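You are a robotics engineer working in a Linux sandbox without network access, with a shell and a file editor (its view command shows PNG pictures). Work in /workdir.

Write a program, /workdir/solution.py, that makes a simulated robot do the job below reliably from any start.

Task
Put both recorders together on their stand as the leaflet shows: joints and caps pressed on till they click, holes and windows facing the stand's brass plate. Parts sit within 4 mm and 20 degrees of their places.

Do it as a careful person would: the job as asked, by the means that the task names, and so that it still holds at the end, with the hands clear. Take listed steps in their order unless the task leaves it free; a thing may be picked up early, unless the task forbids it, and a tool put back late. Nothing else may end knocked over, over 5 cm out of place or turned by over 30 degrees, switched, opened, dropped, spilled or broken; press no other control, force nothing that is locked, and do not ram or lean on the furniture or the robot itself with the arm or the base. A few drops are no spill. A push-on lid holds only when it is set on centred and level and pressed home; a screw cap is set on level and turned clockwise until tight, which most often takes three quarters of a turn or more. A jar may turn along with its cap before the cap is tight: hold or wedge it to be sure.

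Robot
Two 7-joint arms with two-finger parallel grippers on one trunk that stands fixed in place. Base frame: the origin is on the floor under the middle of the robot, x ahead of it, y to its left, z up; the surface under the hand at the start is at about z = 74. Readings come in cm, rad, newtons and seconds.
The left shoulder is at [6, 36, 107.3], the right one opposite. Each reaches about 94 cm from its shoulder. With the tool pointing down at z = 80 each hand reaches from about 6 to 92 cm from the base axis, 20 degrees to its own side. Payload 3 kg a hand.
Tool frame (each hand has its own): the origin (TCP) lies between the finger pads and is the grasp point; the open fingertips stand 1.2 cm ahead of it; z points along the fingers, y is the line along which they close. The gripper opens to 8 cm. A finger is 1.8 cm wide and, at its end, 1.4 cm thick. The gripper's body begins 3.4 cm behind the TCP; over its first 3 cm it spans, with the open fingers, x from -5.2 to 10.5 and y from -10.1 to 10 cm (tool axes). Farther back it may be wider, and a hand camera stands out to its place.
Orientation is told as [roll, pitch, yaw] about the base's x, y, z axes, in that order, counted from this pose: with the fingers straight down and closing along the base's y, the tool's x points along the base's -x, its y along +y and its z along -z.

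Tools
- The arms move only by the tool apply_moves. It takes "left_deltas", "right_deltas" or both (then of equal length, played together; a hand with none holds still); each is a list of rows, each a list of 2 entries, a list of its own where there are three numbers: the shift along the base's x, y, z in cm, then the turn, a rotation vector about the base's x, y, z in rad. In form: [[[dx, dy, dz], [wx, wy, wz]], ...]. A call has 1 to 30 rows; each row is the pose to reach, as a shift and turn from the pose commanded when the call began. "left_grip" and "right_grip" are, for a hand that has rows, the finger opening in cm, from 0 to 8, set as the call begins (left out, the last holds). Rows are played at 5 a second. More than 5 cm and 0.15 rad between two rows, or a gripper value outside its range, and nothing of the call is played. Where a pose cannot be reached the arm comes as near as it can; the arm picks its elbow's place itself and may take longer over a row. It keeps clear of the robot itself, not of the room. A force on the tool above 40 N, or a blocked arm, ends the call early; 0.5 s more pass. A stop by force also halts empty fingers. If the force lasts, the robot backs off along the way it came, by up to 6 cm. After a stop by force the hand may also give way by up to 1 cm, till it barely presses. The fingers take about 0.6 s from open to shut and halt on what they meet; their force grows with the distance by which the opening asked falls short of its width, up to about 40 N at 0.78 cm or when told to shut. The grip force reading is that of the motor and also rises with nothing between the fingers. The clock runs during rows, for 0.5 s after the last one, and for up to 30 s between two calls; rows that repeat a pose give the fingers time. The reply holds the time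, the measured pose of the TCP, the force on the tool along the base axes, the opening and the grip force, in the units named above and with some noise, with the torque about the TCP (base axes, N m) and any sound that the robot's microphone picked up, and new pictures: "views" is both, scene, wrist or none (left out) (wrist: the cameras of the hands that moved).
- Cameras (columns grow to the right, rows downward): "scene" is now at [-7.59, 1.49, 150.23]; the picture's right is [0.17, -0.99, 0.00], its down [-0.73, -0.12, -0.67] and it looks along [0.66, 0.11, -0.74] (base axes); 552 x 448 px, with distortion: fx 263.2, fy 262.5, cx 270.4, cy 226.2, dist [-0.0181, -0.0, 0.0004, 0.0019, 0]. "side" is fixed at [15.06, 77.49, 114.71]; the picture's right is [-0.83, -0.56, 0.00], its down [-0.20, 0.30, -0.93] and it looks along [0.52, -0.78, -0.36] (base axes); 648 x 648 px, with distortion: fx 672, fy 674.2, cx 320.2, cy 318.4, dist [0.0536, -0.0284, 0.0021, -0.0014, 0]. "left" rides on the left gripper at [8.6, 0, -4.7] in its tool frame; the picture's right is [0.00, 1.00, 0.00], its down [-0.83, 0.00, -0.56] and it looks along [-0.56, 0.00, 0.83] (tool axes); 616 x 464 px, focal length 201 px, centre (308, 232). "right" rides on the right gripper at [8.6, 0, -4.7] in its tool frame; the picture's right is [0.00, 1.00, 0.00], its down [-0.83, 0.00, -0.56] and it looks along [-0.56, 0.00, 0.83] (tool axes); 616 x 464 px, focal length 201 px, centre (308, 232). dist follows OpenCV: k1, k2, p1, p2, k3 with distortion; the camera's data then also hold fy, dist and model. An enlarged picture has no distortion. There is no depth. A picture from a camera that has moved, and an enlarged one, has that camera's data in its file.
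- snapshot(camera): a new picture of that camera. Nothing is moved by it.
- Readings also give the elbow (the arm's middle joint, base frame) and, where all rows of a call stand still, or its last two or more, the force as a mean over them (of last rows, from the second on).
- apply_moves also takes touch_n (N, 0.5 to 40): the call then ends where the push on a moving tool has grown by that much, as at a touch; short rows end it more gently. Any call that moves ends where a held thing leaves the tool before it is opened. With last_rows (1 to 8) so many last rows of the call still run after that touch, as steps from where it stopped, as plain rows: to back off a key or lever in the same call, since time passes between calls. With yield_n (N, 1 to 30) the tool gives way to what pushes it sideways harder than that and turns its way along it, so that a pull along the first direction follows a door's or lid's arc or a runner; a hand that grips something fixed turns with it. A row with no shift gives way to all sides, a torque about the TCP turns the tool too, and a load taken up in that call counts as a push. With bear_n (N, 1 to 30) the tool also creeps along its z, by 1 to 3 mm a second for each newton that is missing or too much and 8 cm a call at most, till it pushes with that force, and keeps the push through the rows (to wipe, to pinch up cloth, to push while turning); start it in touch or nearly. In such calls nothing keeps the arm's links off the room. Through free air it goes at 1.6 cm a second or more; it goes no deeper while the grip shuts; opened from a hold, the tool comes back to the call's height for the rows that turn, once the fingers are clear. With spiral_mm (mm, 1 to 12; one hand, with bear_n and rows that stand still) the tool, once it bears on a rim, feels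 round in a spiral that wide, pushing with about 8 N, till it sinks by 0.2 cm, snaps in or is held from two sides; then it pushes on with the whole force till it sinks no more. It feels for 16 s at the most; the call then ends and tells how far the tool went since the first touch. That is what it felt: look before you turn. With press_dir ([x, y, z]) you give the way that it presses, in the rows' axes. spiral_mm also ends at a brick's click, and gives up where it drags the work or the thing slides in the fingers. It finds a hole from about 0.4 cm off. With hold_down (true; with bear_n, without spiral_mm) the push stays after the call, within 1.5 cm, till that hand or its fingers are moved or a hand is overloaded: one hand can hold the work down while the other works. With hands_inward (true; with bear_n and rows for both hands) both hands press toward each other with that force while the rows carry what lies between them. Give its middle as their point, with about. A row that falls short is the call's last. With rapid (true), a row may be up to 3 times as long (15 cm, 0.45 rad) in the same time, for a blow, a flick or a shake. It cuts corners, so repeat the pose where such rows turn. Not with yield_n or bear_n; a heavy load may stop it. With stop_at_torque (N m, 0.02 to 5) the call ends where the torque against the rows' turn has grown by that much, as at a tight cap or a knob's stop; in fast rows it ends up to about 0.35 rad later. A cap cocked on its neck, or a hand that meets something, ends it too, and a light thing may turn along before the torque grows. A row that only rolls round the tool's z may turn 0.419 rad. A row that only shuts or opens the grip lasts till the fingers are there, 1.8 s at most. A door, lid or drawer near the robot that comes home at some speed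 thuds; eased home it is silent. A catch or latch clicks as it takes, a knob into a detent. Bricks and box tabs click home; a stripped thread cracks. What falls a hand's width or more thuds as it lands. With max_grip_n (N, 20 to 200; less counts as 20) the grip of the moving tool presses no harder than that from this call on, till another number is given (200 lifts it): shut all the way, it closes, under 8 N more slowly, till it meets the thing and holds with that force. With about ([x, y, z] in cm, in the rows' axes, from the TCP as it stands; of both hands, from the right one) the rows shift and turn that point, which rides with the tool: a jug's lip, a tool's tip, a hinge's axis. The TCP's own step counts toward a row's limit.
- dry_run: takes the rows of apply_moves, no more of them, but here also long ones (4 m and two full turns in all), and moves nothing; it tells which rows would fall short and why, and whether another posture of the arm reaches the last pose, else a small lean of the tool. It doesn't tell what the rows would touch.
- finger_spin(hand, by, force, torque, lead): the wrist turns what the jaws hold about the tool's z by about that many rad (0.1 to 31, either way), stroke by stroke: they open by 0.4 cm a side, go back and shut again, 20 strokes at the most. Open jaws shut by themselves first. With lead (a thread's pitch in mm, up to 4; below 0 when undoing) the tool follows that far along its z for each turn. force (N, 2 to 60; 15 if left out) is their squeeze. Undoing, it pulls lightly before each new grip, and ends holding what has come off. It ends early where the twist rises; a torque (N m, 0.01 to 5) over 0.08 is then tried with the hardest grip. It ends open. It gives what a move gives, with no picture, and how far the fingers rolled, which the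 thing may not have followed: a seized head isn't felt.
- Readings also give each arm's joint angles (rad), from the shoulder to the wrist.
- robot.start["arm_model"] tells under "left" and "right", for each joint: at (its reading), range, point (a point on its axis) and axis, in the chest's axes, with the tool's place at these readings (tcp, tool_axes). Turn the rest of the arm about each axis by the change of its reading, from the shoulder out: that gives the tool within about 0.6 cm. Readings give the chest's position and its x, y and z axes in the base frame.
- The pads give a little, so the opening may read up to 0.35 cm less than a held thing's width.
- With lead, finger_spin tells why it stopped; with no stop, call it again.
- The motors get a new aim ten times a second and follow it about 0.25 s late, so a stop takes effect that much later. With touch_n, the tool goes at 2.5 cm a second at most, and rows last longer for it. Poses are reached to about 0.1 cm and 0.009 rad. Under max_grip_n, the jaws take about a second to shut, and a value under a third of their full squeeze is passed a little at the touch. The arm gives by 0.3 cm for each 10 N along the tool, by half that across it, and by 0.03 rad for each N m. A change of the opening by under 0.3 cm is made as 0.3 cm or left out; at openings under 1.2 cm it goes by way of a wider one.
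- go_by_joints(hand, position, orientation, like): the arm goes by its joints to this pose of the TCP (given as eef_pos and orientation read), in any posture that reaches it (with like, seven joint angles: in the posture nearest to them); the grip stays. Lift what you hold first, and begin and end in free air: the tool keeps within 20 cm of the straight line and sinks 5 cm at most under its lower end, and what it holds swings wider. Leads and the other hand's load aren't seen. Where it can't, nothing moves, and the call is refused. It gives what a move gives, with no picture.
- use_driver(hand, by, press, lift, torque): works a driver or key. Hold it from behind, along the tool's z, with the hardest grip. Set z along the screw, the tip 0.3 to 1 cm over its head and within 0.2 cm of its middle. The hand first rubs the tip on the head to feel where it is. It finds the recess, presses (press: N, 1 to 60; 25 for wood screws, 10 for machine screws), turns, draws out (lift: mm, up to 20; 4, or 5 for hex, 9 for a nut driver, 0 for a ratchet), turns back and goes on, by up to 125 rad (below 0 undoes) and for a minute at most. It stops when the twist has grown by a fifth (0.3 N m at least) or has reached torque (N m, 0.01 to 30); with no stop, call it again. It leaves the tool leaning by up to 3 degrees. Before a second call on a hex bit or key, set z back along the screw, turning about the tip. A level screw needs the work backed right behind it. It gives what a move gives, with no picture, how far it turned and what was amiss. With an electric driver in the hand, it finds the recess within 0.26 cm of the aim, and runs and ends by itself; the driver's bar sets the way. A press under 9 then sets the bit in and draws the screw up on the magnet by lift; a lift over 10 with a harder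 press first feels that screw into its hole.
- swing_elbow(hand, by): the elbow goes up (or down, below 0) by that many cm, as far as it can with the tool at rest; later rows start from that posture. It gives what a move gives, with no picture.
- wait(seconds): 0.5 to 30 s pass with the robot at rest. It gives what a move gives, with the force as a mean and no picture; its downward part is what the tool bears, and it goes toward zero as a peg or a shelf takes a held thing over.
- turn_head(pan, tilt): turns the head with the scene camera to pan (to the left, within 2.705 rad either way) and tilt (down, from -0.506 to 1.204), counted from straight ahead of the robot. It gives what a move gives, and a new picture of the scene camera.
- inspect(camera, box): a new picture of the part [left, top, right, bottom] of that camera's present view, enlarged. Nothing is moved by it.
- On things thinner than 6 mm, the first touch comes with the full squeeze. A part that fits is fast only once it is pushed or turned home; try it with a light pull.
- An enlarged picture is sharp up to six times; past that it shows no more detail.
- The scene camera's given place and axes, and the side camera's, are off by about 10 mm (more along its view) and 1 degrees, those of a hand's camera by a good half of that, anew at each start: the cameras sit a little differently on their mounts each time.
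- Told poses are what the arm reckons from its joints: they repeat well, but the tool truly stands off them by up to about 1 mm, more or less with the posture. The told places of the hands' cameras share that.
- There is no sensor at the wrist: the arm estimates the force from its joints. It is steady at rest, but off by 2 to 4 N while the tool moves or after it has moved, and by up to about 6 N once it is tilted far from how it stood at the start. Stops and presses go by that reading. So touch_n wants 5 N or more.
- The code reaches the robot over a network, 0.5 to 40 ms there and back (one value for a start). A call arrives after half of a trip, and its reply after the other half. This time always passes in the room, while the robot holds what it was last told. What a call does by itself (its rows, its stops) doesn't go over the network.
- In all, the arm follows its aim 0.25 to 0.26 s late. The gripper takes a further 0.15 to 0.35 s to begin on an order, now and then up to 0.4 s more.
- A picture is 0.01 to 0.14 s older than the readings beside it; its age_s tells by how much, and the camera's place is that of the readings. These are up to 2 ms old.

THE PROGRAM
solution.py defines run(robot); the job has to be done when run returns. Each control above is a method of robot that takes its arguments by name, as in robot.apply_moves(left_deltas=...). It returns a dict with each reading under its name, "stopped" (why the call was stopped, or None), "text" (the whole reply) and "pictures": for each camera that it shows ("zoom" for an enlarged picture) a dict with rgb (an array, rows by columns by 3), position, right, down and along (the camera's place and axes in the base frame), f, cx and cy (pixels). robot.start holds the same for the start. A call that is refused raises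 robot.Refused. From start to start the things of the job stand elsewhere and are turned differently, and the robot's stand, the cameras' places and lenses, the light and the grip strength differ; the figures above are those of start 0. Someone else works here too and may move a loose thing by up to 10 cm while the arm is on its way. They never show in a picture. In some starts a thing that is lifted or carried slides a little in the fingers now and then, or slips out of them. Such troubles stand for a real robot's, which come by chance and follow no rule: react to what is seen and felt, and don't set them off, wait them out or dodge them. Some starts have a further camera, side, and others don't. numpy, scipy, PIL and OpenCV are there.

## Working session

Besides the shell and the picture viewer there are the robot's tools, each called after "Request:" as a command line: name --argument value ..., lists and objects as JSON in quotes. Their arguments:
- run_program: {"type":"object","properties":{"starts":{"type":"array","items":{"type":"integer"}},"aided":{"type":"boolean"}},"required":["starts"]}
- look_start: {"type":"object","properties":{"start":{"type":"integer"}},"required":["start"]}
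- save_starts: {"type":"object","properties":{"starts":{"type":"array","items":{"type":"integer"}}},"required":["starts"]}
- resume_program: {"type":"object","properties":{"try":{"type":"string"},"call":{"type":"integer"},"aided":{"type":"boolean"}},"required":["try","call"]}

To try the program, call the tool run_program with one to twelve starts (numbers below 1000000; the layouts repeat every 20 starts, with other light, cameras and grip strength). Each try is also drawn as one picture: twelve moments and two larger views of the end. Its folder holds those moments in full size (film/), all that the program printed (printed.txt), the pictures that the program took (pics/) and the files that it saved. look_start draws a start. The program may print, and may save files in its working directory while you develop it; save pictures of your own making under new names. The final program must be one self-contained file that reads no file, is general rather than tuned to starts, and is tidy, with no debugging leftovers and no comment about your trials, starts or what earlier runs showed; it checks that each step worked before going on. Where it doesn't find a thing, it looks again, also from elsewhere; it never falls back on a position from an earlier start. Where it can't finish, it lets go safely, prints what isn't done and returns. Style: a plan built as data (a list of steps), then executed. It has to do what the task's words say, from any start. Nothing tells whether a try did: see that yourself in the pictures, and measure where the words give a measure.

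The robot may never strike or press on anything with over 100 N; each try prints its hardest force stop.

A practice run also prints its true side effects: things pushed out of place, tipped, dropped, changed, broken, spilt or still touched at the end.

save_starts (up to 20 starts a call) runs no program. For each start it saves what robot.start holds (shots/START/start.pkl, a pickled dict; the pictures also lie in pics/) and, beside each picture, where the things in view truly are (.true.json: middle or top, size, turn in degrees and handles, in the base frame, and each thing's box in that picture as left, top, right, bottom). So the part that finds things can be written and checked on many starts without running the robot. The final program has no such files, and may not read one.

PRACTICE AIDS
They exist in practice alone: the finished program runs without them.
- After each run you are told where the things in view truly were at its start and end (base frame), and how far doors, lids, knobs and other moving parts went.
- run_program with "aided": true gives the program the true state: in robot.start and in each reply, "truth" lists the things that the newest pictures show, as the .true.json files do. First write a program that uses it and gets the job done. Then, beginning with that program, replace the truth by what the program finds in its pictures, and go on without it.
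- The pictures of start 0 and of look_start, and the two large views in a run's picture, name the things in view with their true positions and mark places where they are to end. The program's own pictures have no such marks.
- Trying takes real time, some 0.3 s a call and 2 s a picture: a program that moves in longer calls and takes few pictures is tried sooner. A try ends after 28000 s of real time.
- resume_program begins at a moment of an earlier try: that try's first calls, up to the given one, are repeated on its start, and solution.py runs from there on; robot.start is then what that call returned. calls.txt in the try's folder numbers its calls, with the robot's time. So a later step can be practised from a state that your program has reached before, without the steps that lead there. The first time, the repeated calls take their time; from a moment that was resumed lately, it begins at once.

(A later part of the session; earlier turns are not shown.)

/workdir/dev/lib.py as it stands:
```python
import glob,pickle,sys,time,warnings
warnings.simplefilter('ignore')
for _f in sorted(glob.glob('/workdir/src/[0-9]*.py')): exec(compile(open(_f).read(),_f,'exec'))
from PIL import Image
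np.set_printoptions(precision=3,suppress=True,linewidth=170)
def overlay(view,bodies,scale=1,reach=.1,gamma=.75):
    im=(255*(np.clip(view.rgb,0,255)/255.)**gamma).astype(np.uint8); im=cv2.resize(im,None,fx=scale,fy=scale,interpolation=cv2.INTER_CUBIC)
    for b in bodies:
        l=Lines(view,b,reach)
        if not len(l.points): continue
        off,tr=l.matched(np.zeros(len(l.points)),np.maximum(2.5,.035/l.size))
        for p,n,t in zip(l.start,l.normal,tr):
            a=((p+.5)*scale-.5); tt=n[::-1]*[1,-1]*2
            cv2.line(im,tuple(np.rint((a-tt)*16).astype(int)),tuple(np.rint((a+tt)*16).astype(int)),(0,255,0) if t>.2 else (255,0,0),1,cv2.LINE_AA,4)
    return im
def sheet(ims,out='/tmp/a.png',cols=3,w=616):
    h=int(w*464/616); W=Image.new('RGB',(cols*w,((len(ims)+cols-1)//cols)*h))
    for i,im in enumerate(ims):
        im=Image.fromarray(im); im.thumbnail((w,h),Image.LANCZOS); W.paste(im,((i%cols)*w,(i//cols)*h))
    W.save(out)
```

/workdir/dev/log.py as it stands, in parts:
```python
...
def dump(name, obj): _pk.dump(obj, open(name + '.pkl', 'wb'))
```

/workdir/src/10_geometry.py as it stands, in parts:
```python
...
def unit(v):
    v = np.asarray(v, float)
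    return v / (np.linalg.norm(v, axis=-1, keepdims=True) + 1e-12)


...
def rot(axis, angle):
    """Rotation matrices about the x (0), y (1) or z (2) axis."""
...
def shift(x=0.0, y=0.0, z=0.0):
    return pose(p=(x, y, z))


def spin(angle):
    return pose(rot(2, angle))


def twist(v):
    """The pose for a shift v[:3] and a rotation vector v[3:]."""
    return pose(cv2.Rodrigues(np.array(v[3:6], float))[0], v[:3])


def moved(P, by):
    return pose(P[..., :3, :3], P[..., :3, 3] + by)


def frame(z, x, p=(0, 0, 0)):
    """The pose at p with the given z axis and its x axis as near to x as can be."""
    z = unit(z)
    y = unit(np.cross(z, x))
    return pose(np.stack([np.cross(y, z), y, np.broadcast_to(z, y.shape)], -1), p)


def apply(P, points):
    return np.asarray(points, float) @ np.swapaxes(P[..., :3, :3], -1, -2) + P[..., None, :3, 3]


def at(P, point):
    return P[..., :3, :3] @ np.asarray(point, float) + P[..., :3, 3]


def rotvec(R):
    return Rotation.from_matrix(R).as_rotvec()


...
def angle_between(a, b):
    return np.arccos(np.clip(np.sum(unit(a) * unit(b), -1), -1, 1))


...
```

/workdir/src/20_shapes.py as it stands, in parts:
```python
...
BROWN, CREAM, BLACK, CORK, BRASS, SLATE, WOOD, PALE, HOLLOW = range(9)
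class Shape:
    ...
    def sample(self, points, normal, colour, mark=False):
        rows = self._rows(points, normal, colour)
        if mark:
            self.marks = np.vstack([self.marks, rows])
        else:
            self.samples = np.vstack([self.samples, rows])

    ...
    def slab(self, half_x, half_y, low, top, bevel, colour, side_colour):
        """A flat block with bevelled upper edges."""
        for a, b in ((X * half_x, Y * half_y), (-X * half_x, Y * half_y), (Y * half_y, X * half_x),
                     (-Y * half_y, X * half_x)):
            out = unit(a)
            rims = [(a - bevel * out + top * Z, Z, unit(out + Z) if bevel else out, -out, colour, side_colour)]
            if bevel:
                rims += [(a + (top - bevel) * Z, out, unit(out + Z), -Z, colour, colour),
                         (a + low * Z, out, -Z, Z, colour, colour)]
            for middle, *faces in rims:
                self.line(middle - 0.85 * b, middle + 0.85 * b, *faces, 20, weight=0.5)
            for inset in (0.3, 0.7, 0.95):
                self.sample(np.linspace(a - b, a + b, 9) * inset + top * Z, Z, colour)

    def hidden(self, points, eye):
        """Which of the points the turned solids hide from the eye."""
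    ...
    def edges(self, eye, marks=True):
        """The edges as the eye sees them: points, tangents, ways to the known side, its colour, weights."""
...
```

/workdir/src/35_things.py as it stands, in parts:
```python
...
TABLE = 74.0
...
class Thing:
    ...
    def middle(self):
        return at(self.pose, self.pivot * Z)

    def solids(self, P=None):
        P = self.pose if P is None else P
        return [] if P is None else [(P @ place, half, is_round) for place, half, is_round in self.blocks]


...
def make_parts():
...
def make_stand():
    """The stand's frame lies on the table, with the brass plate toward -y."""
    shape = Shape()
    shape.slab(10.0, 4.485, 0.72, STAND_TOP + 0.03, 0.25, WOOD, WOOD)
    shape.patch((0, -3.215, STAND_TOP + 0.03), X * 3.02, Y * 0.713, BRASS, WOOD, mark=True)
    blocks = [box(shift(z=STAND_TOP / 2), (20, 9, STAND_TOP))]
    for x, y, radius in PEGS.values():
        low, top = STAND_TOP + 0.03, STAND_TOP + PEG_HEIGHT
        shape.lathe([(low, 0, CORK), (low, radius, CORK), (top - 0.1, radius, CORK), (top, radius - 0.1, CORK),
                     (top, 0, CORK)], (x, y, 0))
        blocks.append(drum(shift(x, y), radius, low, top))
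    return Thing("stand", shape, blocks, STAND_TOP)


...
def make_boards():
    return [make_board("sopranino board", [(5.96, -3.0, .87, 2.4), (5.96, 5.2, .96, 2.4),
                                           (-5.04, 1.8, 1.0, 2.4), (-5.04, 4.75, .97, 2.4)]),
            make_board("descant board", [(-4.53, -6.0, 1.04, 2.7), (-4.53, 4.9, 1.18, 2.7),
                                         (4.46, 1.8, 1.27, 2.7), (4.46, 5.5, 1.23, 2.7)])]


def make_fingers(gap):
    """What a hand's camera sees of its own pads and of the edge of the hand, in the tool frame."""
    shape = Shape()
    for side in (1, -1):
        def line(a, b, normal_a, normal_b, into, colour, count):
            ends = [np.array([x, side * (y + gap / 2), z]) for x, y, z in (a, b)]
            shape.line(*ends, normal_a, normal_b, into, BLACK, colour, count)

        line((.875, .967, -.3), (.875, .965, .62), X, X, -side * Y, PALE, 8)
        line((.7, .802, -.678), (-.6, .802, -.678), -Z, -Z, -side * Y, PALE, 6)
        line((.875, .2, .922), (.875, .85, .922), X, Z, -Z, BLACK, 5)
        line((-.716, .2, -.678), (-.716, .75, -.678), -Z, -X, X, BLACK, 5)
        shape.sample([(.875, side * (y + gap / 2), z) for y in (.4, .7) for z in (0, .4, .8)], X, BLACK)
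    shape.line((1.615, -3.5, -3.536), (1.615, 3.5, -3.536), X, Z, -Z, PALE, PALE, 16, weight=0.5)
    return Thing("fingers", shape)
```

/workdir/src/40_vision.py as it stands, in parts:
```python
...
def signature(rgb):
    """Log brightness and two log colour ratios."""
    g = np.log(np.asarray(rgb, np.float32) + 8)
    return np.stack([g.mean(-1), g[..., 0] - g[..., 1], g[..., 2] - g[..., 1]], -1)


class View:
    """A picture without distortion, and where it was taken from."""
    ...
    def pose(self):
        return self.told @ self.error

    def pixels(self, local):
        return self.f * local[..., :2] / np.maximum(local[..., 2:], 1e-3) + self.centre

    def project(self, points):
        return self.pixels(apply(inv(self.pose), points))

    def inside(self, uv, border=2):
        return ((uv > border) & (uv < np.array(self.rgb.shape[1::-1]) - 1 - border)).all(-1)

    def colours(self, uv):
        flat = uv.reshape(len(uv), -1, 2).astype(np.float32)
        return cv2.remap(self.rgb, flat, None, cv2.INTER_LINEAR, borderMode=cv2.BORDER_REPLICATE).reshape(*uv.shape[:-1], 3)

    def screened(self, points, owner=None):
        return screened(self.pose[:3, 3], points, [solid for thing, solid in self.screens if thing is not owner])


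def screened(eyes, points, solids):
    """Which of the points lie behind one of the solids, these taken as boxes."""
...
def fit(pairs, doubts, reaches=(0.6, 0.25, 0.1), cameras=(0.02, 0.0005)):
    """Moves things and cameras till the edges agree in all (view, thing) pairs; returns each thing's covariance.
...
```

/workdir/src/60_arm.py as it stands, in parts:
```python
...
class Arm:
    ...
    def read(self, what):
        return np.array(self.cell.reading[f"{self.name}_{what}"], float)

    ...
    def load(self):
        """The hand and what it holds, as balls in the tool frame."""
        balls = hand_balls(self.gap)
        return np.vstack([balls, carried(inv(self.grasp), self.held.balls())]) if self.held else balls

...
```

```bash
cd /workdir; python3 - <<'E'
s=open('src/35_things.py').read()
s=s.replace('''        shape.sample([(.875, side * (y + gap / 2), z) for y in (.4, .7) for z in (0, .4, .8)], X, BLACK)
''','''        for colour, points in ((BLACK, product([.875], (.2, .5, .85), (-.45, .15, .75))),
                               (BLACK, product((-.5, .3), (.2, .7), [-.678])),
                               (PALE, product([.875], [1.17], (-.4, -.1, .2, .5))),
                               (PALE, product((-.3, .4), (1.05, 1.3), [-.8]))):
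            shape.sample([(x, side * (y + gap / 2), z) for x, y, z in points], X, colour)
''')
open('src/35_things.py','w').write(s)
s=open('src/40_vision.py').read()
s+='''def fit_camera_to_fingers(pairs):
    """Corrects the error that the views share: by the dark pads on their pale fingers, then by their edges."""
    shifts = np.array(list(product(np.arange(-2.4, 2.5, 0.12), repeat=3)))
    contrast = -0.02 * (shifts ** 2).sum(1)
    for view, fingers in pairs:
        samples = fingers.shape.samples
        local = apply(inv(view.told) @ fingers.pose, samples[:, :3])
        for part in np.array_split(np.arange(len(shifts)), 4):
            level = signature(view.colours(view.pixels(local - shifts[part, None])))[..., 0]
            contrast[part] += level[:, samples[:, 6] == PALE].mean(1) - level[:, samples[:, 6] == BLACK].mean(1)
    pairs[0][0].error[:] = pose(p=shifts[contrast.argmax()])
    for reaches in ((0.4, 0.25), (0.15, 0.1)):
        fit(pairs, {fingers: np.zeros(6) for _, fingers in pairs}, reaches, cameras=(0.15, 0.008))
    return min(fingers.support for _, fingers in pairs) > 0.65


'''
open('src/40_vision.py','w').write(s)
E
cd dev; cat > sv.py <<'E'
from lib import *
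NAMES={'cream body':'cream body joint','cream head':'cream head joint','brown body':'brown body joint','brown head':'brown head joint','brown foot':'brown foot joint','cream cap':'cream mouthpiece cap','brown cap':'brown mouthpiece cap','stand':'recorder stand','sopranino board':'sopranino parts board','descant board':'descant parts board'}
def mkview(p,err):
    v=View(dict(rgb=p['rgb'],f=p['f'],cx=p['centre'][0]+.5,cy=p['centre'][1]+.5),p['told'],err); v.screens=[(None,s) for s in p['screens']]; return v
def true_pose(thing,t):
    c=np.array(t['centre']); a=np.radians(t['yaw'])
    if not isinstance(thing,Part): return pose(rot(2,a),[c[0],c[1],74])
    return pose(rot(2,a)@rot(0,np.radians(t['tilt'])*(-1 if 'body' in thing.name or 'head' in thing.name else 1))@rot(2,-np.pi/2),c)@shift(z=-thing.length/2)
def world(tr):
    tr={t['name']:t for t in tr} if isinstance(tr,list) else tr
    things=[make_stand()]+make_boards()+make_parts()
    for th in things: th.pose=true_pose(th,tr[NAMES[th.name]]) if NAMES[th.name] in tr else None
    return things
SURVEYS=sorted(glob.glob('/workdir/runs/01[345]_*/survey.pkl'))
E
cat > t.py <<'E'
from sv import *
errs={}; ims=[]
for f in SURVEYS:
    d=pickle.load(open(f,'rb')); things=world(d['truth']); o=f.split('/')[3]
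    for h in('left','right'):
        err=np.eye(4); pairs=[]
        for p,P,g in d['fingers'][h]:
            fg=make_fingers(g); fg.pose=P; pairs.append((mkview(p,err),fg))
        t=time.time(); ok=fit_camera_to_fingers(pairs); t=time.time()-t; e0=err.copy(); sup=[round(b.support,2) for _,b in pairs]
        vs=[mkview(p,err) for n,p in d['views'] if n==h]
        for v in vs: v.screens+=[(t_,s) for t_ in things for s in t_.solids()]
        sp=[(v,t_) for v in vs for t_ in things[:3] if t_.pose is not None]
        dd={t_:np.array([.05,.05,0,0,0,.006]) for t_ in things[:3] if t_.pose is not None}; dd.update({b:np.array([.04]*3+[.001]*3) for _,b in pairs})
        fit(sp+pairs,dd,(.8,.4,.2),(.15,.008)); D=inv(e0)@err
        errs[f,h]=err
        print(o,h,ok,sup,round(t,1),err[:3,3],D[:3,3],rotvec(D[:3,:3]),[round(t_.support,2) for t_ in things[:3] if t_.seen>20])
        if not ok: ims+=[overlay(v,[b]) for v,b in pairs]
pickle.dump(errs,open('errs.pkl','wb'))
if ims: sheet(ims)
E
python3 t.py
```

```text
013_start1 left True [1.0, 1.0] 0.4 [ 0.093 -0.244 -0.338] [-0.067  0.011 -0.044] [ 0.006  0.002 -0.001] [0.99, 1.0, 1.0]
013_start1 right True [1.0, 1.0] 0.4 [ 0.595 -0.966  0.189] [ 0.036 -0.08   0.023] [-0.006 -0.003  0.   ] [0.98, 0.99]
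013_start2 left True [1.0, 1.0] 0.4 [ 0.041 -0.046 -0.303] [-0.026  0.015 -0.041] [0.005 0.001 0.001] [1.0, 1.0]
013_start2 right True [0.97, 1.0] 0.4 [ 0.391 -0.535 -0.255] [ 0.033  0.006 -0.082] [ 0.004 -0.002 -0.002] [0.99, 1.0]
014_start23 left True [1.0, 1.0] 0.4 [ 0.791 -0.623 -0.789] [-0.028  0.006 -0.008] [0.004 0.001 0.002] [0.98, 1.0, 1.0]
014_start23 right True [1.0, 1.0] 0.4 [-0.631 -0.418  0.416] [ 0.029 -0.12   0.034] [-0.01  -0.002 -0.   ] [0.99, 1.0]
014_start24 left True [1.0, 1.0] 0.4 [ 0.588 -0.135 -0.473] [-0.011  0.04  -0.057] [0.006 0.001 0.   ] [0.99, 1.0, 0.99]
014_start24 right True [1.0, 1.0] 0.4 [-0.009 -0.05   0.124] [ 0.057  0.026 -0.064] [ 0.007 -0.004  0.   ] [1.0, 1.0, 1.0]
014_start25 left True [1.0, 1.0] 0.4 [-0.068 -0.188  0.03 ] [-0.04  -0.012  0.059] [-0.003  0.003  0.001] [0.98, 0.99]
014_start25 right True [0.95, 1.0] 0.4 [-0.376  0.097  0.415] [ 0.041  0.021 -0.021] [ 0.003 -0.001  0.001] [0.94, 1.0]
014_start26 left True [1.0, 1.0] 0.4 [ 0.66  -0.273  1.503] [-0.038 -0.127  0.137] [-0.016  0.005 -0.004] [0.98, 1.0]
014_start26 right True [1.0, 1.0] 0.4 [ 0.163 -0.681  0.469] [ 0.025 -0.045  0.03 ] [-0.002  0.002  0.001] [0.99, 0.98, 1.0]
014_start27 left True [1.0, 1.0] 0.4 [ 0.343 -0.008 -2.016] [-0.039  0.078 -0.123] [ 0.011  0.003 -0.001] [1.0, 1.0, 0.99]
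014_start27 right True [0.94, 1.0] 0.4 [ 0.47  -0.41  -0.193] [-0.008  0.089 -0.029] [ 0.006  0.002 -0.002] [0.99, 1.0]
014_start28 left True [1.0, 1.0] 0.3 [-0.49  -0.191  1.232] [-0.015 -0.072  0.016] [-0.009 -0.001  0.002] [1.0, 1.0, 0.99]
014_start28 right True [1.0, 1.0] 0.4 [0.337 0.676 0.145] [ 0.027 -0.005 -0.046] [ 0.004 -0.005 -0.001] [0.99, 0.99]
014_start29 left True [1.0, 1.0] 0.4 [ 0.115  0.242 -0.222] [ 0.036  0.101 -0.064] [ 0.009  0.001 -0.001] [1.0, 1.0]
014_start29 right True [0.98, 0.95] 0.4 [ 0.275  0.619 -0.699] [ 0.005  0.106 -0.138] [ 0.011 -0.002  0.001] [0.94, 1.0]
014_start30 left True [1.0, 1.0] 0.4 [-0.089  0.121 -0.329] [-0.015  0.004 -0.011] [0.005 0.    0.001] [0.98, 1.0]
014_start30 right True [0.98, 0.98] 0.4 [-0.52  -0.278 -0.821] [-0.001  0.085 -0.044] [ 0.009  0.003 -0.   ] [0.94, 1.0, 0.97]
014_start31 left True [1.0, 1.0] 0.4 [ 0.442 -0.338 -0.938] [-0.004 -0.    -0.02 ] [ 0.004 -0.001  0.003] [0.96, 1.0]
014_start31 right True [1.0, 1.0] 0.4 [ 0.827 -0.435  0.433] [ 0.005 -0.062  0.048] [-0.009 -0.001 -0.001] [0.97, 1.0, 1.0]
014_start33 left True [1.0, 1.0] 0.4 [-0.19  -0.381 -0.634] [-0.026  0.015  0.01 ] [0.005 0.    0.001] [0.99, 1.0, 1.0]
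014_start33 right True [0.97, 0.95] 0.4 [ 0.049 -0.124 -1.716] [ 0.084  0.035 -0.026] [ 0.007 -0.002  0.001] [0.97, 1.0]
014_start34 left True [1.0, 1.0] 0.5 [-0.068  0.31   0.151] [-0.004 -0.013 -0.04 ] [ 0.004 -0.     0.001] [0.97, 1.0, 1.0]
014_start34 right True [0.92, 0.95] 0.4 [-0.285  0.371 -0.831] [ 0.019  0.002 -0.048] [ 0.004 -0.002  0.001] [1.0, 0.99]
015_start20 left True [1.0, 1.0] 0.4 [0.305 0.563 1.024] [-0.024 -0.    -0.025] [-0.003  0.001  0.001] [1.0, 1.0, 1.0]
015_start20 right True [0.98, 0.98] 0.4 [ 0.617 -0.113 -0.353] [ 0.013 -0.043 -0.019] [ 0.002  0.001 -0.001] [1.0, 1.0]
015_start35 left True [1.0, 1.0] 0.4 [ 0.012 -0.641 -0.53 ] [ 0.004  0.06  -0.047] [ 0.008 -0.     0.001] [1.0, 1.0]
015_start35 right True [1.0, 1.0] 0.4 [-0.055  0.883  0.744] [ 0.025  0.061 -0.05 ] [ 0.009 -0.001  0.001] [0.92, 1.0, 0.98]
015_start36 left True [1.0, 1.0] 0.4 [-0.481  0.285  0.857] [-0.015 -0.028  0.013] [-0.002 -0.     0.   ] [1.0, 1.0, 1.0]
015_start36 right True [1.0, 1.0] 0.5 [ 0.071 -0.157  0.375] [-0.044 -0.027 -0.056] [ 0.001  0.003 -0.003] [0.99, 0.99]
015_start37 left True [1.0, 1.0] 0.4 [ 0.493 -0.844 -0.554] [-0.013  0.005 -0.035] [0.006 0.    0.   ] [1.0, 1.0, 1.0]
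015_start37 right True [1.0, 1.0] 0.4 [ 0.16  -0.207 -0.547] [0.021 0.061 0.022] [ 0.005  0.002 -0.001] [0.94, 1.0]
015_start38 left True [1.0, 1.0] 0.4 [ 0.3    0.353 -0.296] [-0.001  0.025 -0.001] [0.005 0.001 0.001] [1.0, 1.0]
015_start38 right True [0.98, 0.98] 0.5 [ 0.284 -0.039 -0.518] [ 0.035  0.056 -0.027] [ 0.01   0.002 -0.002] [0.99, 1.0, 1.0]
015_start39 left True [1.0, 1.0] 0.4 [ 0.857 -0.45   0.054] [-0.017 -0.009 -0.004] [ 0.002  0.002 -0.   ] [1.0, 1.0]
015_start39 right True [1.0, 0.95] 0.4 [ 0.27  -0.112 -0.359] [-0.017  0.009 -0.042] [ 0.003 -0.    -0.002] [1.0, 1.0, 1.0]
```

```bash
cd /workdir/dev; cat > t.py <<'E'
from sv import *
errs=pickle.load(open('errs.pkl','rb')); S={}; med={}
rng=np.random.default_rng(0)
def tones(v):
    sig=signature(cv2.GaussianBlur(v.rgb,(0,0),.8))
    spots=np.array(list(product(np.arange(34,84,1.5),np.arange(-55,55,1.5),[74.])))
    uv=v.project(spots); t=signature(v.colours(uv[v.inside(uv)]))
    t=t[t[:,0]>np.percentile(t[:,0],70)-.35]
    return sig-np.median(t,0)
for f in SURVEYS:
    d=pickle.load(open(f,'rb')); things=[t for t in world(d['truth']) if t.pose is not None]
    for n,p in d['views']:
        v=mkview(p,errs[f,n]); v.screens+=[(t_,s) for t_ in things for s in t_.solids()]; T=tones(v); eye=v.pose[:3,3]
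        def get(P): uv=np.rint(v.project(P)).astype(int); uv=uv[v.inside(uv)]; return T[uv[:,1],uv[:,0]]
        for th in things:
            s=np.vstack([th.shape.samples,th.shape.marks]) if th.name=='stand' else th.shape.samples; P=apply(th.pose,s[:,:3]); N=s[:,3:6]@th.pose[:3,:3].T
            ok=((unit(eye-P)*N).sum(1)>.5)&~v.screened(P,th)
            for c in np.unique(s[ok,6]).astype(int):
                x=get(P[ok&(s[:,6]==c)])
                if len(x): S.setdefault(c,[]).append(x); med.setdefault((c,th.name),[]).append(np.median(x,0))
        P=np.c_[rng.uniform(34,80,600),rng.uniform(-45,42,600),np.full(600,74.1)]; P=P[~v.screened(P)]; S.setdefault(9,[]).append(get(P))
names='BROWN CREAM BLACK CORK BRASS SLATE WOOD PALE HOLLOW TABLE'.split()
for k,m in sorted(med.items()): print(names[k[0]],k[1],np.median(m,0),np.std(m,0))
im=np.full((700,1800,3),255,np.uint8); col=[(160,40,0),(230,180,0),(0,0,0),(255,0,255),(0,200,0),(0,80,255),(255,100,100),(0,0,0),(0,200,200),(150,150,150)]
for c in sorted(S,reverse=True):
    x=np.vstack(S[c]); print(names[c],len(x),np.median(x,0),1.48*np.median(abs(x-np.median(x,0)),0),np.percentile(x,2,0),np.percentile(x,98,0))
    x=x[rng.permutation(len(x))[:2500]]
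    for a in x:
        cv2.circle(im,(int(250+a[1]*600),int(100-a[0]*250)),1,col[c],-1); cv2.circle(im,(int(1000+a[2]*600),int(100-a[0]*250)),1,col[c],-1); cv2.circle(im,(int(1400+a[1]*600),int(200-a[2]*600)),1,col[c],-1)
Image.fromarray(im).save('/tmp/a.png'); pickle.dump(S,open('/tmp/S.pkl','wb'))
E
python3 t.py
```

```text
BROWN brown body [-1.301  0.273 -0.106] [0.105 0.035 0.019]
BROWN brown cap [-1.19   0.285 -0.09 ] [0.095 0.04  0.023]
BROWN brown foot [-1.212  0.236 -0.094] [0.253 0.056 0.025]
BROWN brown head [-1.203  0.227 -0.098] [0.144 0.051 0.017]
CREAM brown foot [-0.464  0.043 -0.092] [0.423 0.043 0.043]
CREAM brown head [-0.122  0.042 -0.096] [0.137 0.004 0.008]
CREAM cream body [-0.097  0.037 -0.091] [0.049 0.004 0.006]
CREAM cream cap [-0.036  0.039 -0.088] [0.097 0.004 0.008]
CREAM cream head [-0.179  0.039 -0.09 ] [0.139 0.006 0.009]
BLACK cream body [-1.408  0.004  0.026] [0.196 0.022 0.043]
BLACK cream head [-1.35   0.004  0.041] [0.105 0.013 0.011]
CORK brown body [-0.643  0.23  -0.31 ] [0.075 0.007 0.011]
CORK cream body [-0.505  0.188 -0.234] [0.11  0.03  0.043]
CORK stand [-0.629  0.187 -0.294] [0.176 0.012 0.018]
BRASS stand [-0.584  0.213 -0.645] [0.11  0.018 0.105]
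SLATE descant board [-0.753 -0.051  0.076] [0.102 0.007 0.007]
SLATE sopranino board [-0.712 -0.052  0.076] [0.118 0.007 0.006]
WOOD stand [-0.94   0.278 -0.195] [0.12  0.035 0.04 ]
HOLLOW brown cap [-2.521  0.551 -0.142] [0.224 0.157 0.07 ]
HOLLOW brown foot [-2.56   0.276 -0.13 ] [0.507 0.171 0.055]
HOLLOW brown head [-2.334  0.36  -0.148] [0.176 0.101 0.037]
HOLLOW cream body [-1.268  0.023 -0.041] [0.259 0.025 0.019]
HOLLOW cream cap [-0.902  0.049 -0.123] [0.286 0.012 0.023]
HOLLOW cream head [-0.966  0.049 -0.108] [0.205 0.008 0.015]
TABLE 18676 [-0.004  0.    -0.   ] [0.104 0.005 0.006] [-0.501 -0.014 -0.021] [0.17  0.017 0.014]
HOLLOW 614 [-2.205  0.173 -0.116] [0.771 0.207 0.067] [-2.929 -0.009 -0.289] [-0.625  0.62   0.024]
WOOD 7769 [-0.944  0.265 -0.183] [0.168 0.051 0.059] [-1.27   0.049 -0.648] [-0.338  0.326 -0.023]
SLATE 7460 [-0.741 -0.052  0.076] [0.172 0.01  0.011] [-1.285 -0.075  0.031] [-0.517 -0.01   0.1  ]
BRASS 1118 [-0.606  0.211 -0.638] [0.169 0.016 0.095] [-1.083  0.135 -0.924] [-0.343  0.254 -0.299]
CORK 2180 [-0.629  0.195 -0.297] [0.227 0.031 0.039] [-1.218  0.122 -0.359] [-0.249  0.249 -0.133]
BLACK 934 [-1.366  0.005  0.039] [0.183 0.023 0.024] [-1.857 -0.046 -0.085] [-0.642  0.056  0.095]
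CREAM 6007 [-0.112  0.039 -0.091] [0.178 0.008 0.015] [-1.264  0.017 -0.133] [ 0.145  0.078 -0.042]
BROWN 5526 [-1.227  0.26  -0.1  ] [0.273 0.083 0.039] [-1.701  0.039 -0.187] [-0.046  0.362  0.007]
```

View /tmp/a.png

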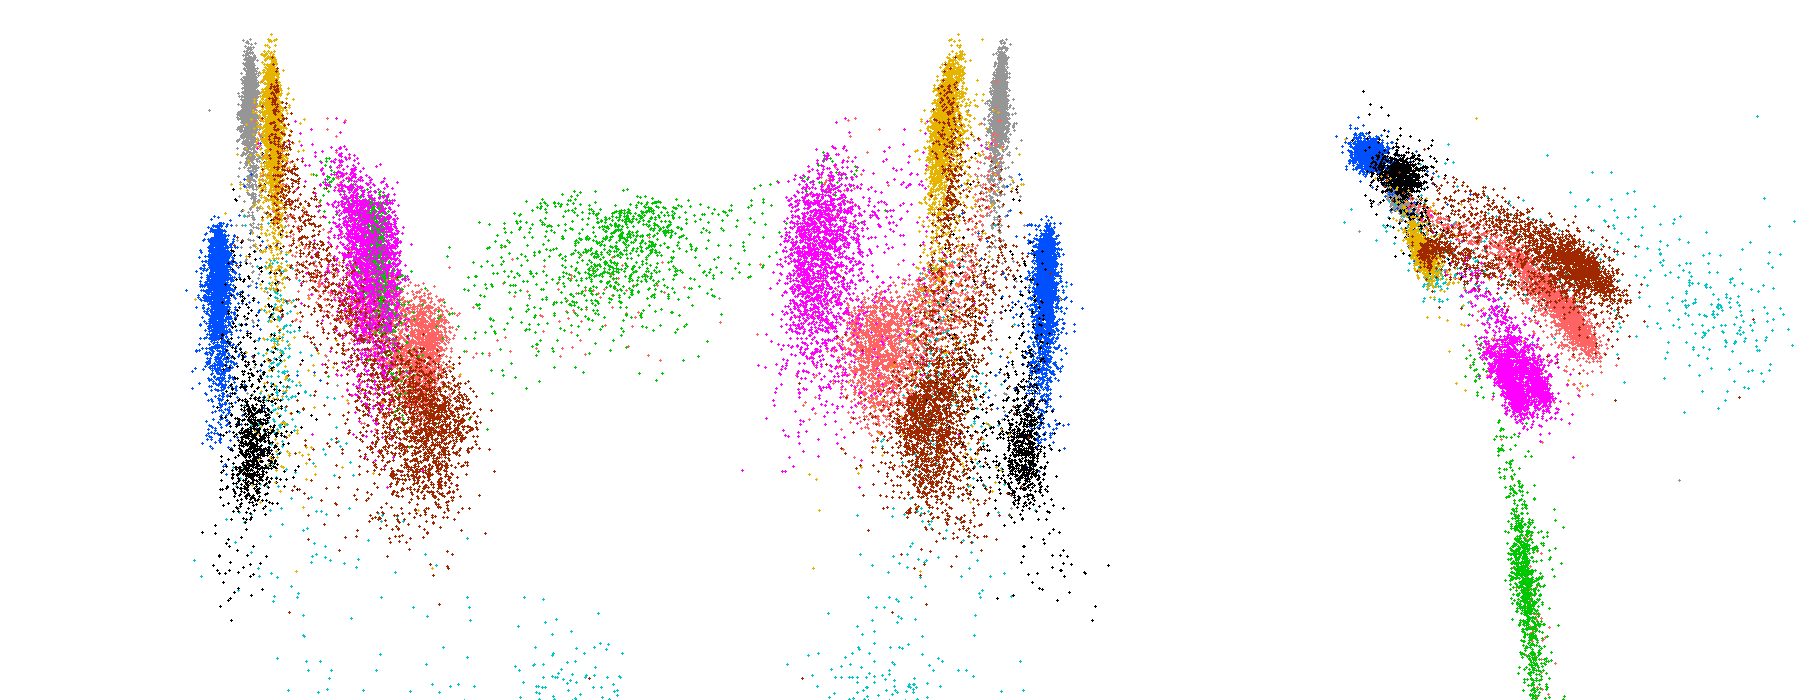

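```bash
cd /workdir; python3 - <<'E'
s=open('src/40_vision.py').read()
s=s.replace('''shifts = np.array(list(product(np.arange(-2.4, 2.5, 0.12), repeat=3)))''','''across, along = np.arange(-2.16, 2.2, 0.12), np.arange(-3.2, 3.2, 0.16)
    shifts = np.array(list(product(across, across, along)))''')
open('src/40_vision.py','w').write(s)
s=open('src/20_shapes.py').read()
s=s.replace('''                self.sample(np.linspace(a - b, a + b, 9) * inset + top * Z, Z, colour)
''','''                self.sample(np.linspace(a - b, a + b, 9) * inset + top * Z, Z, colour)
            self.sample(np.linspace(a - b, a + b, 9) + 1.5 * out, Z, PALE)
''')
open('src/20_shapes.py','w').write(s)
s=open('src/35_things.py').read()
s=s.replace("BRASS, WOOD, mark=True)","BRASS, WOOD)")
open('src/35_things.py','w').write(s)
E
cat > src/45_search.py <<'E'
# ---------------------------------------------------------------- finding things by their colours

# Signatures of the materials against the table top: (colour, mean, spread).
TONES = [(PALE, (-0.05, 0, 0), (0.3, 0.012, 0.016)), (PALE, (-0.6, 0, -0.005), (0.3, 0.016, 0.022)),
         (SLATE, (-0.8, -0.052, 0.076), (0.3, 0.018, 0.022)), (CREAM, (-0.2, 0.04, -0.093), (0.35, 0.016, 0.026)),
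         (BLACK, (-1.4, 0.005, 0.035), (0.25, 0.025, 0.035)), (CORK, (-0.6, 0.195, -0.3), (0.3, 0.035, 0.045)),
         (BRASS, (-0.6, 0.21, -0.65), (0.3, 0.04, 0.15)), (WOOD, (-0.95, 0.27, -0.19), (0.22, 0.05, 0.055)),
         (BROWN, (-1.3, 0.28, -0.1), (0.28, 0.08, 0.04)), (BROWN, (-0.8, 0.14, -0.06), (0.25, 0.04, 0.035)),
         (HOLLOW, (-2.4, 0.35, -0.13), (0.45, 0.25, 0.1)), (HOLLOW, (-1.05, 0.05, -0.115), (0.3, 0.022, 0.035))]
SPOTS = np.array(list(product(np.arange(26, 96, 0.7), np.arange(-66, 62, 0.7), [TABLE + 2])))


class Scan:
    """A view of the table with a map for each colour: from -1 (not that colour) to 1, and 0 where unknown."""

    def __init__(self, view):
        self.view = view
        tones = signature(cv2.GaussianBlur(view.rgb, (0, 0), 0.8))
        uv = view.project(SPOTS[(SPOTS[:, 0] < 80) & (abs(SPOTS[:, 1]) < 50)] - 2 * Z)
        table = signature(view.colours(uv[view.inside(uv)]))
        tones -= np.median(table[table[:, 0] > np.percentile(table[:, 0], 70) - 0.35], 0)
        like = np.zeros((HOLLOW + 1,) + tones.shape[:2], np.float32)
        for colour, mean, spread in TONES:
            like[colour] += (1 + (((tones - np.float32(mean)) / np.float32(spread)) ** 2).sum(-1) / 8) ** -5
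        self.maps = np.pad(np.clip(3 * like / (like.sum(0) + 0.002) - 1, -1, 1), ((0, 0), (1, 1), (1, 1)))
        for thing, solid in view.screens:
            if thing is None:
                self.blank(solid)

    def blank(self, solid, limit=None):
        """Makes the place of a solid unknown or, with a limit, caps what it can count for."""
        P, half, is_round = solid
        ring = rot(2, np.arange(12) * np.pi / 6)[:, :2, 0] if is_round else list(product((-1, 1), repeat=2))
        corners = np.array([(x, y, z) for x, y in ring for z in (-1, 1)]) * (half + 0.15)
        local = apply(inv(self.view.pose) @ P, corners)
        if local[:, 2].min() > 0.5:
            mask = np.zeros(self.maps.shape[1:], np.uint8)
            cv2.fillConvexPoly(mask, cv2.convexHull(np.int32(self.view.pixels(local) + 1.5)), 1)
            self.maps[:, mask > 0] = 0 if limit is None else np.minimum(self.maps[:, mask > 0], limit)

    def lookup(self, maps, colours, local):
        uv = np.clip(self.view.pixels(local) + 1.5, 0, np.array(maps.shape[:0:-1]) - 1).astype(np.int32)
        return maps[colours, uv[..., 1], uv[..., 0]]

    def nearby(self, colours, width, points):
        """The share of these colours within about width cm of each point, or -1 out of sight."""
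        local = apply(inv(self.view.pose), points)
        size = int(width * self.view.f / norm(self.view.pose[:3, 3] - points, axis=1).min()) | 1
        share = cv2.blur(np.float32(self.maps[list(colours)].max(0) > 0), (size, size))
        return np.where(self.view.inside(self.view.pixels(local)), self.lookup(share[None], 0, local), -1)

    def score(self, samples, poses):
        """For each pose, the summed agreement of the samples that face the camera, and their summed weight."""
        to_camera = np.float32(inv(self.view.pose) @ poses)
        local = np.float32(apply(to_camera, samples[:, :3]))
        facing = np.maximum(0, -(unit(to_camera[:, :3, 3])[:, None] @ to_camera[:, :3, :3])[:, 0] @ samples[:, 3:6].T)
        match = self.lookup(self.maps, samples[:, 6].astype(int), local)
        return (facing * match).sum(1), (facing * (match != 0)).sum(1)


def resting_poses(thing):
    """Ways in which the thing may rest, about the origin of the table plane."""
    turns = spin(np.arange(24) * np.pi / 12)
    if not isinstance(thing, Part):
        return turns @ shift(z=TABLE)
    lying = [turns @ frame(X, Z, (-thing.pivot, 0, TABLE + thing.radius + lift)) for lift in (0.2, 1.2)]
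    standing = [[shift(z=TABLE + lift), frame(-Z, X, Z * (TABLE + lift + thing.length))] for lift in (0, 0.6, 2.6)]
    return np.concatenate(lying + standing)


def search(thing, scans, count=3):
    """The poses at which the thing's colours agree best with the scans, as (agreement, pose), best first."""
    loose, samples = isinstance(thing, Part), thing.shape.samples
    colours = np.bincount(samples[:, 6].astype(int), minlength=HOLLOW + 1)
    own = np.flatnonzero(colours > 0.1 * len(samples)) if loose else [colours.argmax()]

    def judge(poses, samples):
        match, weight = np.sum([scan.score(samples, poses) for scan in scans], 0)
        return match / (0.5 * weight + 0.12 * len(samples) * min(2, len(scans)))

    shares = np.array([scan.nearby([*own, HOLLOW] if loose else own, 2 if loose else 7, SPOTS) for scan in scans])
    share = np.maximum(shares, 0).sum(0) / np.maximum(1, (shares >= 0).sum(0))
    on_table = np.max([scan.nearby((PALE, SLATE), 16, SPOTS) for scan in scans], 0) > 0.2
    seeds = SPOTS[(share > 0.3) & on_table] * [1, 1, 0]
    rng = np.random.default_rng(0)
    seeds = seeds[rng.permutation(len(seeds))[:900 if loose else 500]]
    if not len(seeds):
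        return []
    few = samples[rng.permutation(len(samples))[:90]] if loose else samples
    poses = np.concatenate([moved(np.broadcast_to(P, (len(seeds), 4, 4)), seeds) for P in resting_poses(thing)])
    scores = np.concatenate([judge(part, few) for part in np.array_split(poses, len(poses) // 4000 + 1)])
    middles, pointers = at(poses, thing.pivot * Z), poses[:, :3, 2 if loose else 0]
    spread = [0.4, 0.4, 0.4, 0.12 + 0.3 / thing.pivot, 0.12 + 0.3 / thing.pivot, 0] if loose else [1, 1, 0, 0, 0, 0.15]
    found = []
    for _ in range(count + 3):
        best = scores.argmax()
        P = poses[best]
        scores[(norm(middles - middles[best], axis=1) < (2.5 if loose else 8))
               & (pointers @ pointers[best] > (0.6 if loose else 0.9))] = -9
        for scale in (1, 0.8, 0.6, 0.4, 0.3, 0.2):
            steps = rng.normal(0, scale, (120, 6)) * spread
            steps[0] = 0
            trials = (P @ shift(z=thing.pivot) @ pose(Rotation.from_rotvec(steps[:, 3:]).as_matrix(), steps[:, :3])
                      @ shift(z=-thing.pivot))
            rating = judge(trials, samples)
            top = np.argsort(-rating)[:6]
            P = P @ shift(z=thing.pivot) @ twist(steps[top].mean(0)) @ shift(z=-thing.pivot)
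        found.append((float(rating.max()), P))
    return sorted(found, key=lambda entry: -entry[0])[:count]


E
cd dev; cat > t.py <<'E'
from sv import *
errs=pickle.load(open('errs.pkl','rb'))
for f in SURVEYS:
    d=pickle.load(open(f,'rb')); true=world(d['truth']); t0=time.time()
    scans=[Scan(mkview(p,errs[f,n])) for n,p in d['views']]; o=[]
    order=[0,1,3,7,4,8,6,9,5]
    for k in order:
        th=true[k]; c=search(th,scans,3 if k!=1 else 4)
        if k==1: o.append('brd '+' '.join('%.2f/%.1f'%(s,min(norm(P[:2,3]-t.pose[:2,3]) for t in true[1:3] if t.pose is not None)) for s,P in c)); continue
        s,P=c[0]; e=norm(at(P,th.pivot*Z)-th.middle); ax=2 if k else 0; a=np.degrees(angle_between(P[:3,ax],th.pose[:3,ax]))
        other=[s2 for s2,P2 in c if norm(at(P2,th.pivot*Z)-th.middle)>3]
        o.append('%s%s %.2f %.1f %3d (%.1f)'%(th.name[0],th.name[6:7],s,e,a,max(other,default=0)))
        for sc in scans:
            for so in th.solids(P): sc.blank(so,0.3 if k==0 else None)
    print(f.split('/')[3][9:],' | '.join(o),round(time.time()-t0),flush=True)
E
python3 t.py
```

```text
1 s 0.90 0.2   0 (0.4) | brd 1.11/0.0 1.11/0.1 1.05/0.4 1.04/0.4 | cb 0.89 0.2   0 (0.0) | bb 0.67 0.3   0 (0.0) | ch 0.83 0.2   0 (0.3) | bh 0.80 0.0   0 (0.1) | bf 0.59 45.0  86 (0.6) | bc 0.28 69.8  83 (0.3) | cc 0.33 45.9 122 (0.3) 7
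2 s 1.00 0.1   0 (0.0) | brd 1.08/0.2 1.07/0.1 1.05/0.2 1.05/0.1 | cb 0.87 0.2   0 (0.0) | bb 0.85 0.1   0 (0.0) | ch 0.68 0.4   1 (0.1) | bh 0.80 0.1   1 (0.0) | bf 0.76 0.1   1 (0.4) | bc 0.97 0.2   7 (0.0) | cc 1.21 0.2 168 (0.0) 6
23 s 0.69 0.1   0 (0.0) | brd 1.22/0.1 1.21/0.2 1.01/1.5 1.01/1.5 | cb 0.93 0.3   0 (0.0) | bb 0.75 0.1   1 (0.0) | ch 0.77 0.3   0 (0.1) | bh 0.84 0.2   0 (0.1) | bf 0.97 0.2   6 (0.4) | bc 1.00 0.2   2 (0.0) | cc 1.03 0.1   4 (0.0) 7
24 s 0.70 0.1   0 (0.0) | brd 1.21/0.0 1.21/0.1 1.18/0.2 1.18/0.2 | cb 0.74 0.5   1 (0.0) | bb 0.63 0.3   0 (0.2) | ch 0.77 0.4   0 (0.1) | bh 0.67 0.1   0 (0.0) | bf 0.73 0.1  47 (0.5) | bc 0.87 0.4   4 (0.9) | cc 0.97 0.2   3 (0.0) 7
25 s 0.98 0.2   0 (0.4) | brd 1.09/0.3 1.08/0.3 1.07/0.1 1.06/0.1 | cb 0.83 0.2   0 (0.0) | bb 0.73 0.2   1 (0.0) | ch 0.73 0.1   1 (0.2) | bh 0.77 0.2   0 (0.0) | bf 0.42 60.7  74 (0.4) | bc 0.22 25.3  27 (0.2) | cc 0.91 0.3   4 (0.0) 7
26 s 0.97 0.0   0 (0.0) | brd 1.20/0.1 1.19/0.1 1.13/0.1 1.13/0.1 | cb 0.93 0.2   0 (0.0) | bb 0.85 0.1   0 (0.0) | ch 0.80 0.1   2 (0.4) | bh 0.92 0.2   0 (0.2) | bf 0.84 0.3 176 (0.4) | bc 0.97 0.1   3 (0.0) | cc 1.06 0.1 171 (0.0) 7
27 s 0.93 0.2   0 (0.0) | brd 1.31/0.3 1.31/0.3 1.30/0.3 1.08/1.7 | cb 0.95 0.2   1 (0.0) | bb 0.80 0.2   0 (0.0) | ch 1.07 0.3   1 (0.2) | bh 0.82 0.4   0 (0.1) | bf 0.55 0.3   2 (0.5) | bc 1.03 0.1   4 (0.0) | cc 1.07 0.2   4 (0.0) 7
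28 s 0.93 0.2   0 (0.0) | brd 1.10/0.1 1.10/0.0 1.08/0.2 1.08/0.3 | cb 0.82 0.1   0 (0.0) | bb 0.79 0.2   0 (0.0) | ch 0.87 0.3   1 (0.0) | bh 0.81 0.1   0 (0.1) | bf 0.60 0.1   1 (0.5) | bc 1.07 0.3   5 (0.0) | cc 1.28 0.1   8 (0.0) 6
29 s 1.00 0.1   1 (0.0) | brd 1.25/0.3 1.25/0.4 1.07/0.2 1.07/0.1 | cb 0.92 0.4   0 (0.0) | bb 0.81 0.4   1 (0.0) | ch 0.82 0.4   0 (0.0) | bh 0.81 0.2   0 (0.1) | bf 0.81 0.1   0 (0.5) | bc 1.27 0.4 173 (0.9) | cc 1.17 0.3  10 (0.0) 7
30 s 1.00 0.0   1 (0.0) | brd 1.07/0.2 1.06/0.2 1.04/0.2 1.04/0.2 | cb 0.89 0.2   0 (0.0) | bb 0.86 0.1   0 (0.0) | ch 0.75 0.5   2 (0.0) | bh 0.85 0.1   0 (0.0) | bf 1.19 0.1 171 (0.0) | bc 0.98 0.4   5 (0.0) | cc 1.06 0.1  15 (0.0) 6
31 s 1.01 0.0   0 (0.4) | brd 1.18/0.2 1.16/0.2 1.05/0.1 1.05/0.1 | cb 0.85 0.1   0 (0.0) | bb 0.78 0.1   0 (0.0) | ch 0.76 0.1   1 (0.2) | bh 0.76 0.2   0 (0.2) | bf 1.20 0.1 170 (0.6) | bc 0.99 0.1   2 (0.8) | cc 1.04 0.0   7 (0.0) 6
33 s 0.94 0.1   0 (0.0) | brd 1.12/0.2 1.12/0.1 1.11/0.1 0.88/2.0 | cb 0.82 0.2   0 (0.0) | bb 0.74 0.1   1 (0.1) | ch 0.81 0.3   0 (0.4) | bh 0.80 0.2   0 (0.2) | bf 0.57 0.0   2 (0.4) | bc 0.96 0.1   3 (0.0) | cc 1.05 0.1   9 (0.0) 6
34 s 0.80 0.0   0 (0.0) | brd 1.28/0.3 1.27/0.3 1.26/0.3 1.20/0.1 | cb 0.92 0.2   0 (0.0) | bb 0.79 0.2   0 (0.0) | ch 1.04 0.2   0 (0.1) | bh 0.83 0.1   0 (0.1) | bf 1.04 0.0 172 (0.4) | bc 1.02 0.2  19 (0.0) | cc 1.00 0.2   4 (0.0) 6
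20 s 0.81 0.1   0 (0.0) | brd 1.12/0.3 1.11/0.1 1.11/0.3 1.11/0.1 | cb 0.90 0.1   0 (0.0) | bb 0.77 0.1   0 (0.0) | ch 1.02 0.2   0 (0.1) | bh 0.83 0.1   0 (0.1) | bf 0.58 0.2   1 (0.5) | bc 1.21 0.1   1 (0.0) | cc 1.32 0.2   7 (0.0) 7
35 s 1.07 0.0   0 (0.0) | brd 1.23/0.2 1.21/0.2 1.14/0.1 1.13/0.1 | cb 0.92 0.2   0 (0.0) | bb 0.88 0.2   1 (0.0) | ch 0.78 0.2   1 (0.2) | bh 0.91 0.1   0 (0.0) | bf 0.61 0.2   1 (0.5) | bc 1.01 0.3  11 (0.0) | cc 1.03 0.2 169 (0.0) 6
36 s 1.03 0.1   0 (0.0) | brd 1.18/0.2 1.17/0.1 1.15/0.1 1.14/0.1 | cb 0.90 0.3   0 (0.0) | bb 0.79 0.1   0 (0.2) | ch 0.89 0.2   1 (0.0) | bh 0.82 0.2   0 (0.2) | bf 0.54 46.6 156 (0.5) | bc 0.94 0.2   4 (0.0) | cc 1.23 0.1 169 (0.0) 7
37 s 0.93 0.1   0 (0.0) | brd 1.26/0.2 1.26/0.3 1.24/0.2 1.24/0.2 | cb 0.93 0.1   0 (0.0) | bb 0.80 0.1   0 (0.0) | ch 0.81 0.3   0 (0.0) | bh 0.78 0.1   0 (0.2) | bf 0.97 0.2 179 (0.5) | bc 0.91 0.1   2 (0.8) | cc 1.04 0.3 175 (0.0) 7
38 s 1.04 0.1   0 (0.0) | brd 1.10/0.0 1.09/0.0 1.01/0.2 1.00/0.1 | cb 0.94 0.1   0 (0.0) | bb 0.80 0.2   0 (0.0) | ch 0.84 0.2   0 (0.3) | bh 0.93 0.2   0 (0.1) | bf 1.04 0.1   1 (0.4) | bc 0.91 0.2  41 (0.0) | cc 1.03 0.3  12 (0.0) 7
39 s 0.94 0.2   0 (0.0) | brd 1.21/0.2 1.20/0.3 1.20/0.1 1.20/0.0 | cb 0.86 0.3   0 (0.0) | bb 0.70 0.9   1 (0.0) | ch 0.79 0.3   0 (0.1) | bh 0.82 0.2   0 (0.1) | bf 0.60 43.8  96 (0.6) | bc 0.84 29.6 117 (0.8) | cc 1.03 0.2   0 (0.0) 7
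```

```bash
cd /workdir/dev; cat > t2.py <<'E'
from sv import *
errs=pickle.load(open('errs.pkl','rb')); ims=[]
for f in [x for x in SURVEYS if x.split('/')[3][9:] in('1','25','36','39')]:
    d=pickle.load(open(f,'rb')); true=world(d['truth']); th=true[6]
    for n,p in d['views'][:2]:
        v=mkview(p,errs[f,n]); sc=Scan(v); u,w=v.project(th.middle[None])[0].astype(int)
        pad=lambda a:np.pad(a,((60,60),(60,60),(0,0)))[w+20:w+100,u+10:u+110]
        m=np.uint8((np.stack([sc.maps[BROWN],sc.maps[CREAM],sc.maps[HOLLOW]],-1)[1:-1,1:-1]+1)*127)
        ims+=[cv2.resize(pad(a),None,fx=4,fy=4,interpolation=cv2.INTER_NEAREST) for a in(p['rgb'],m)]
sheet(ims,cols=4,w=400)
E
python3 t2.py
```

```text
(no output)
```

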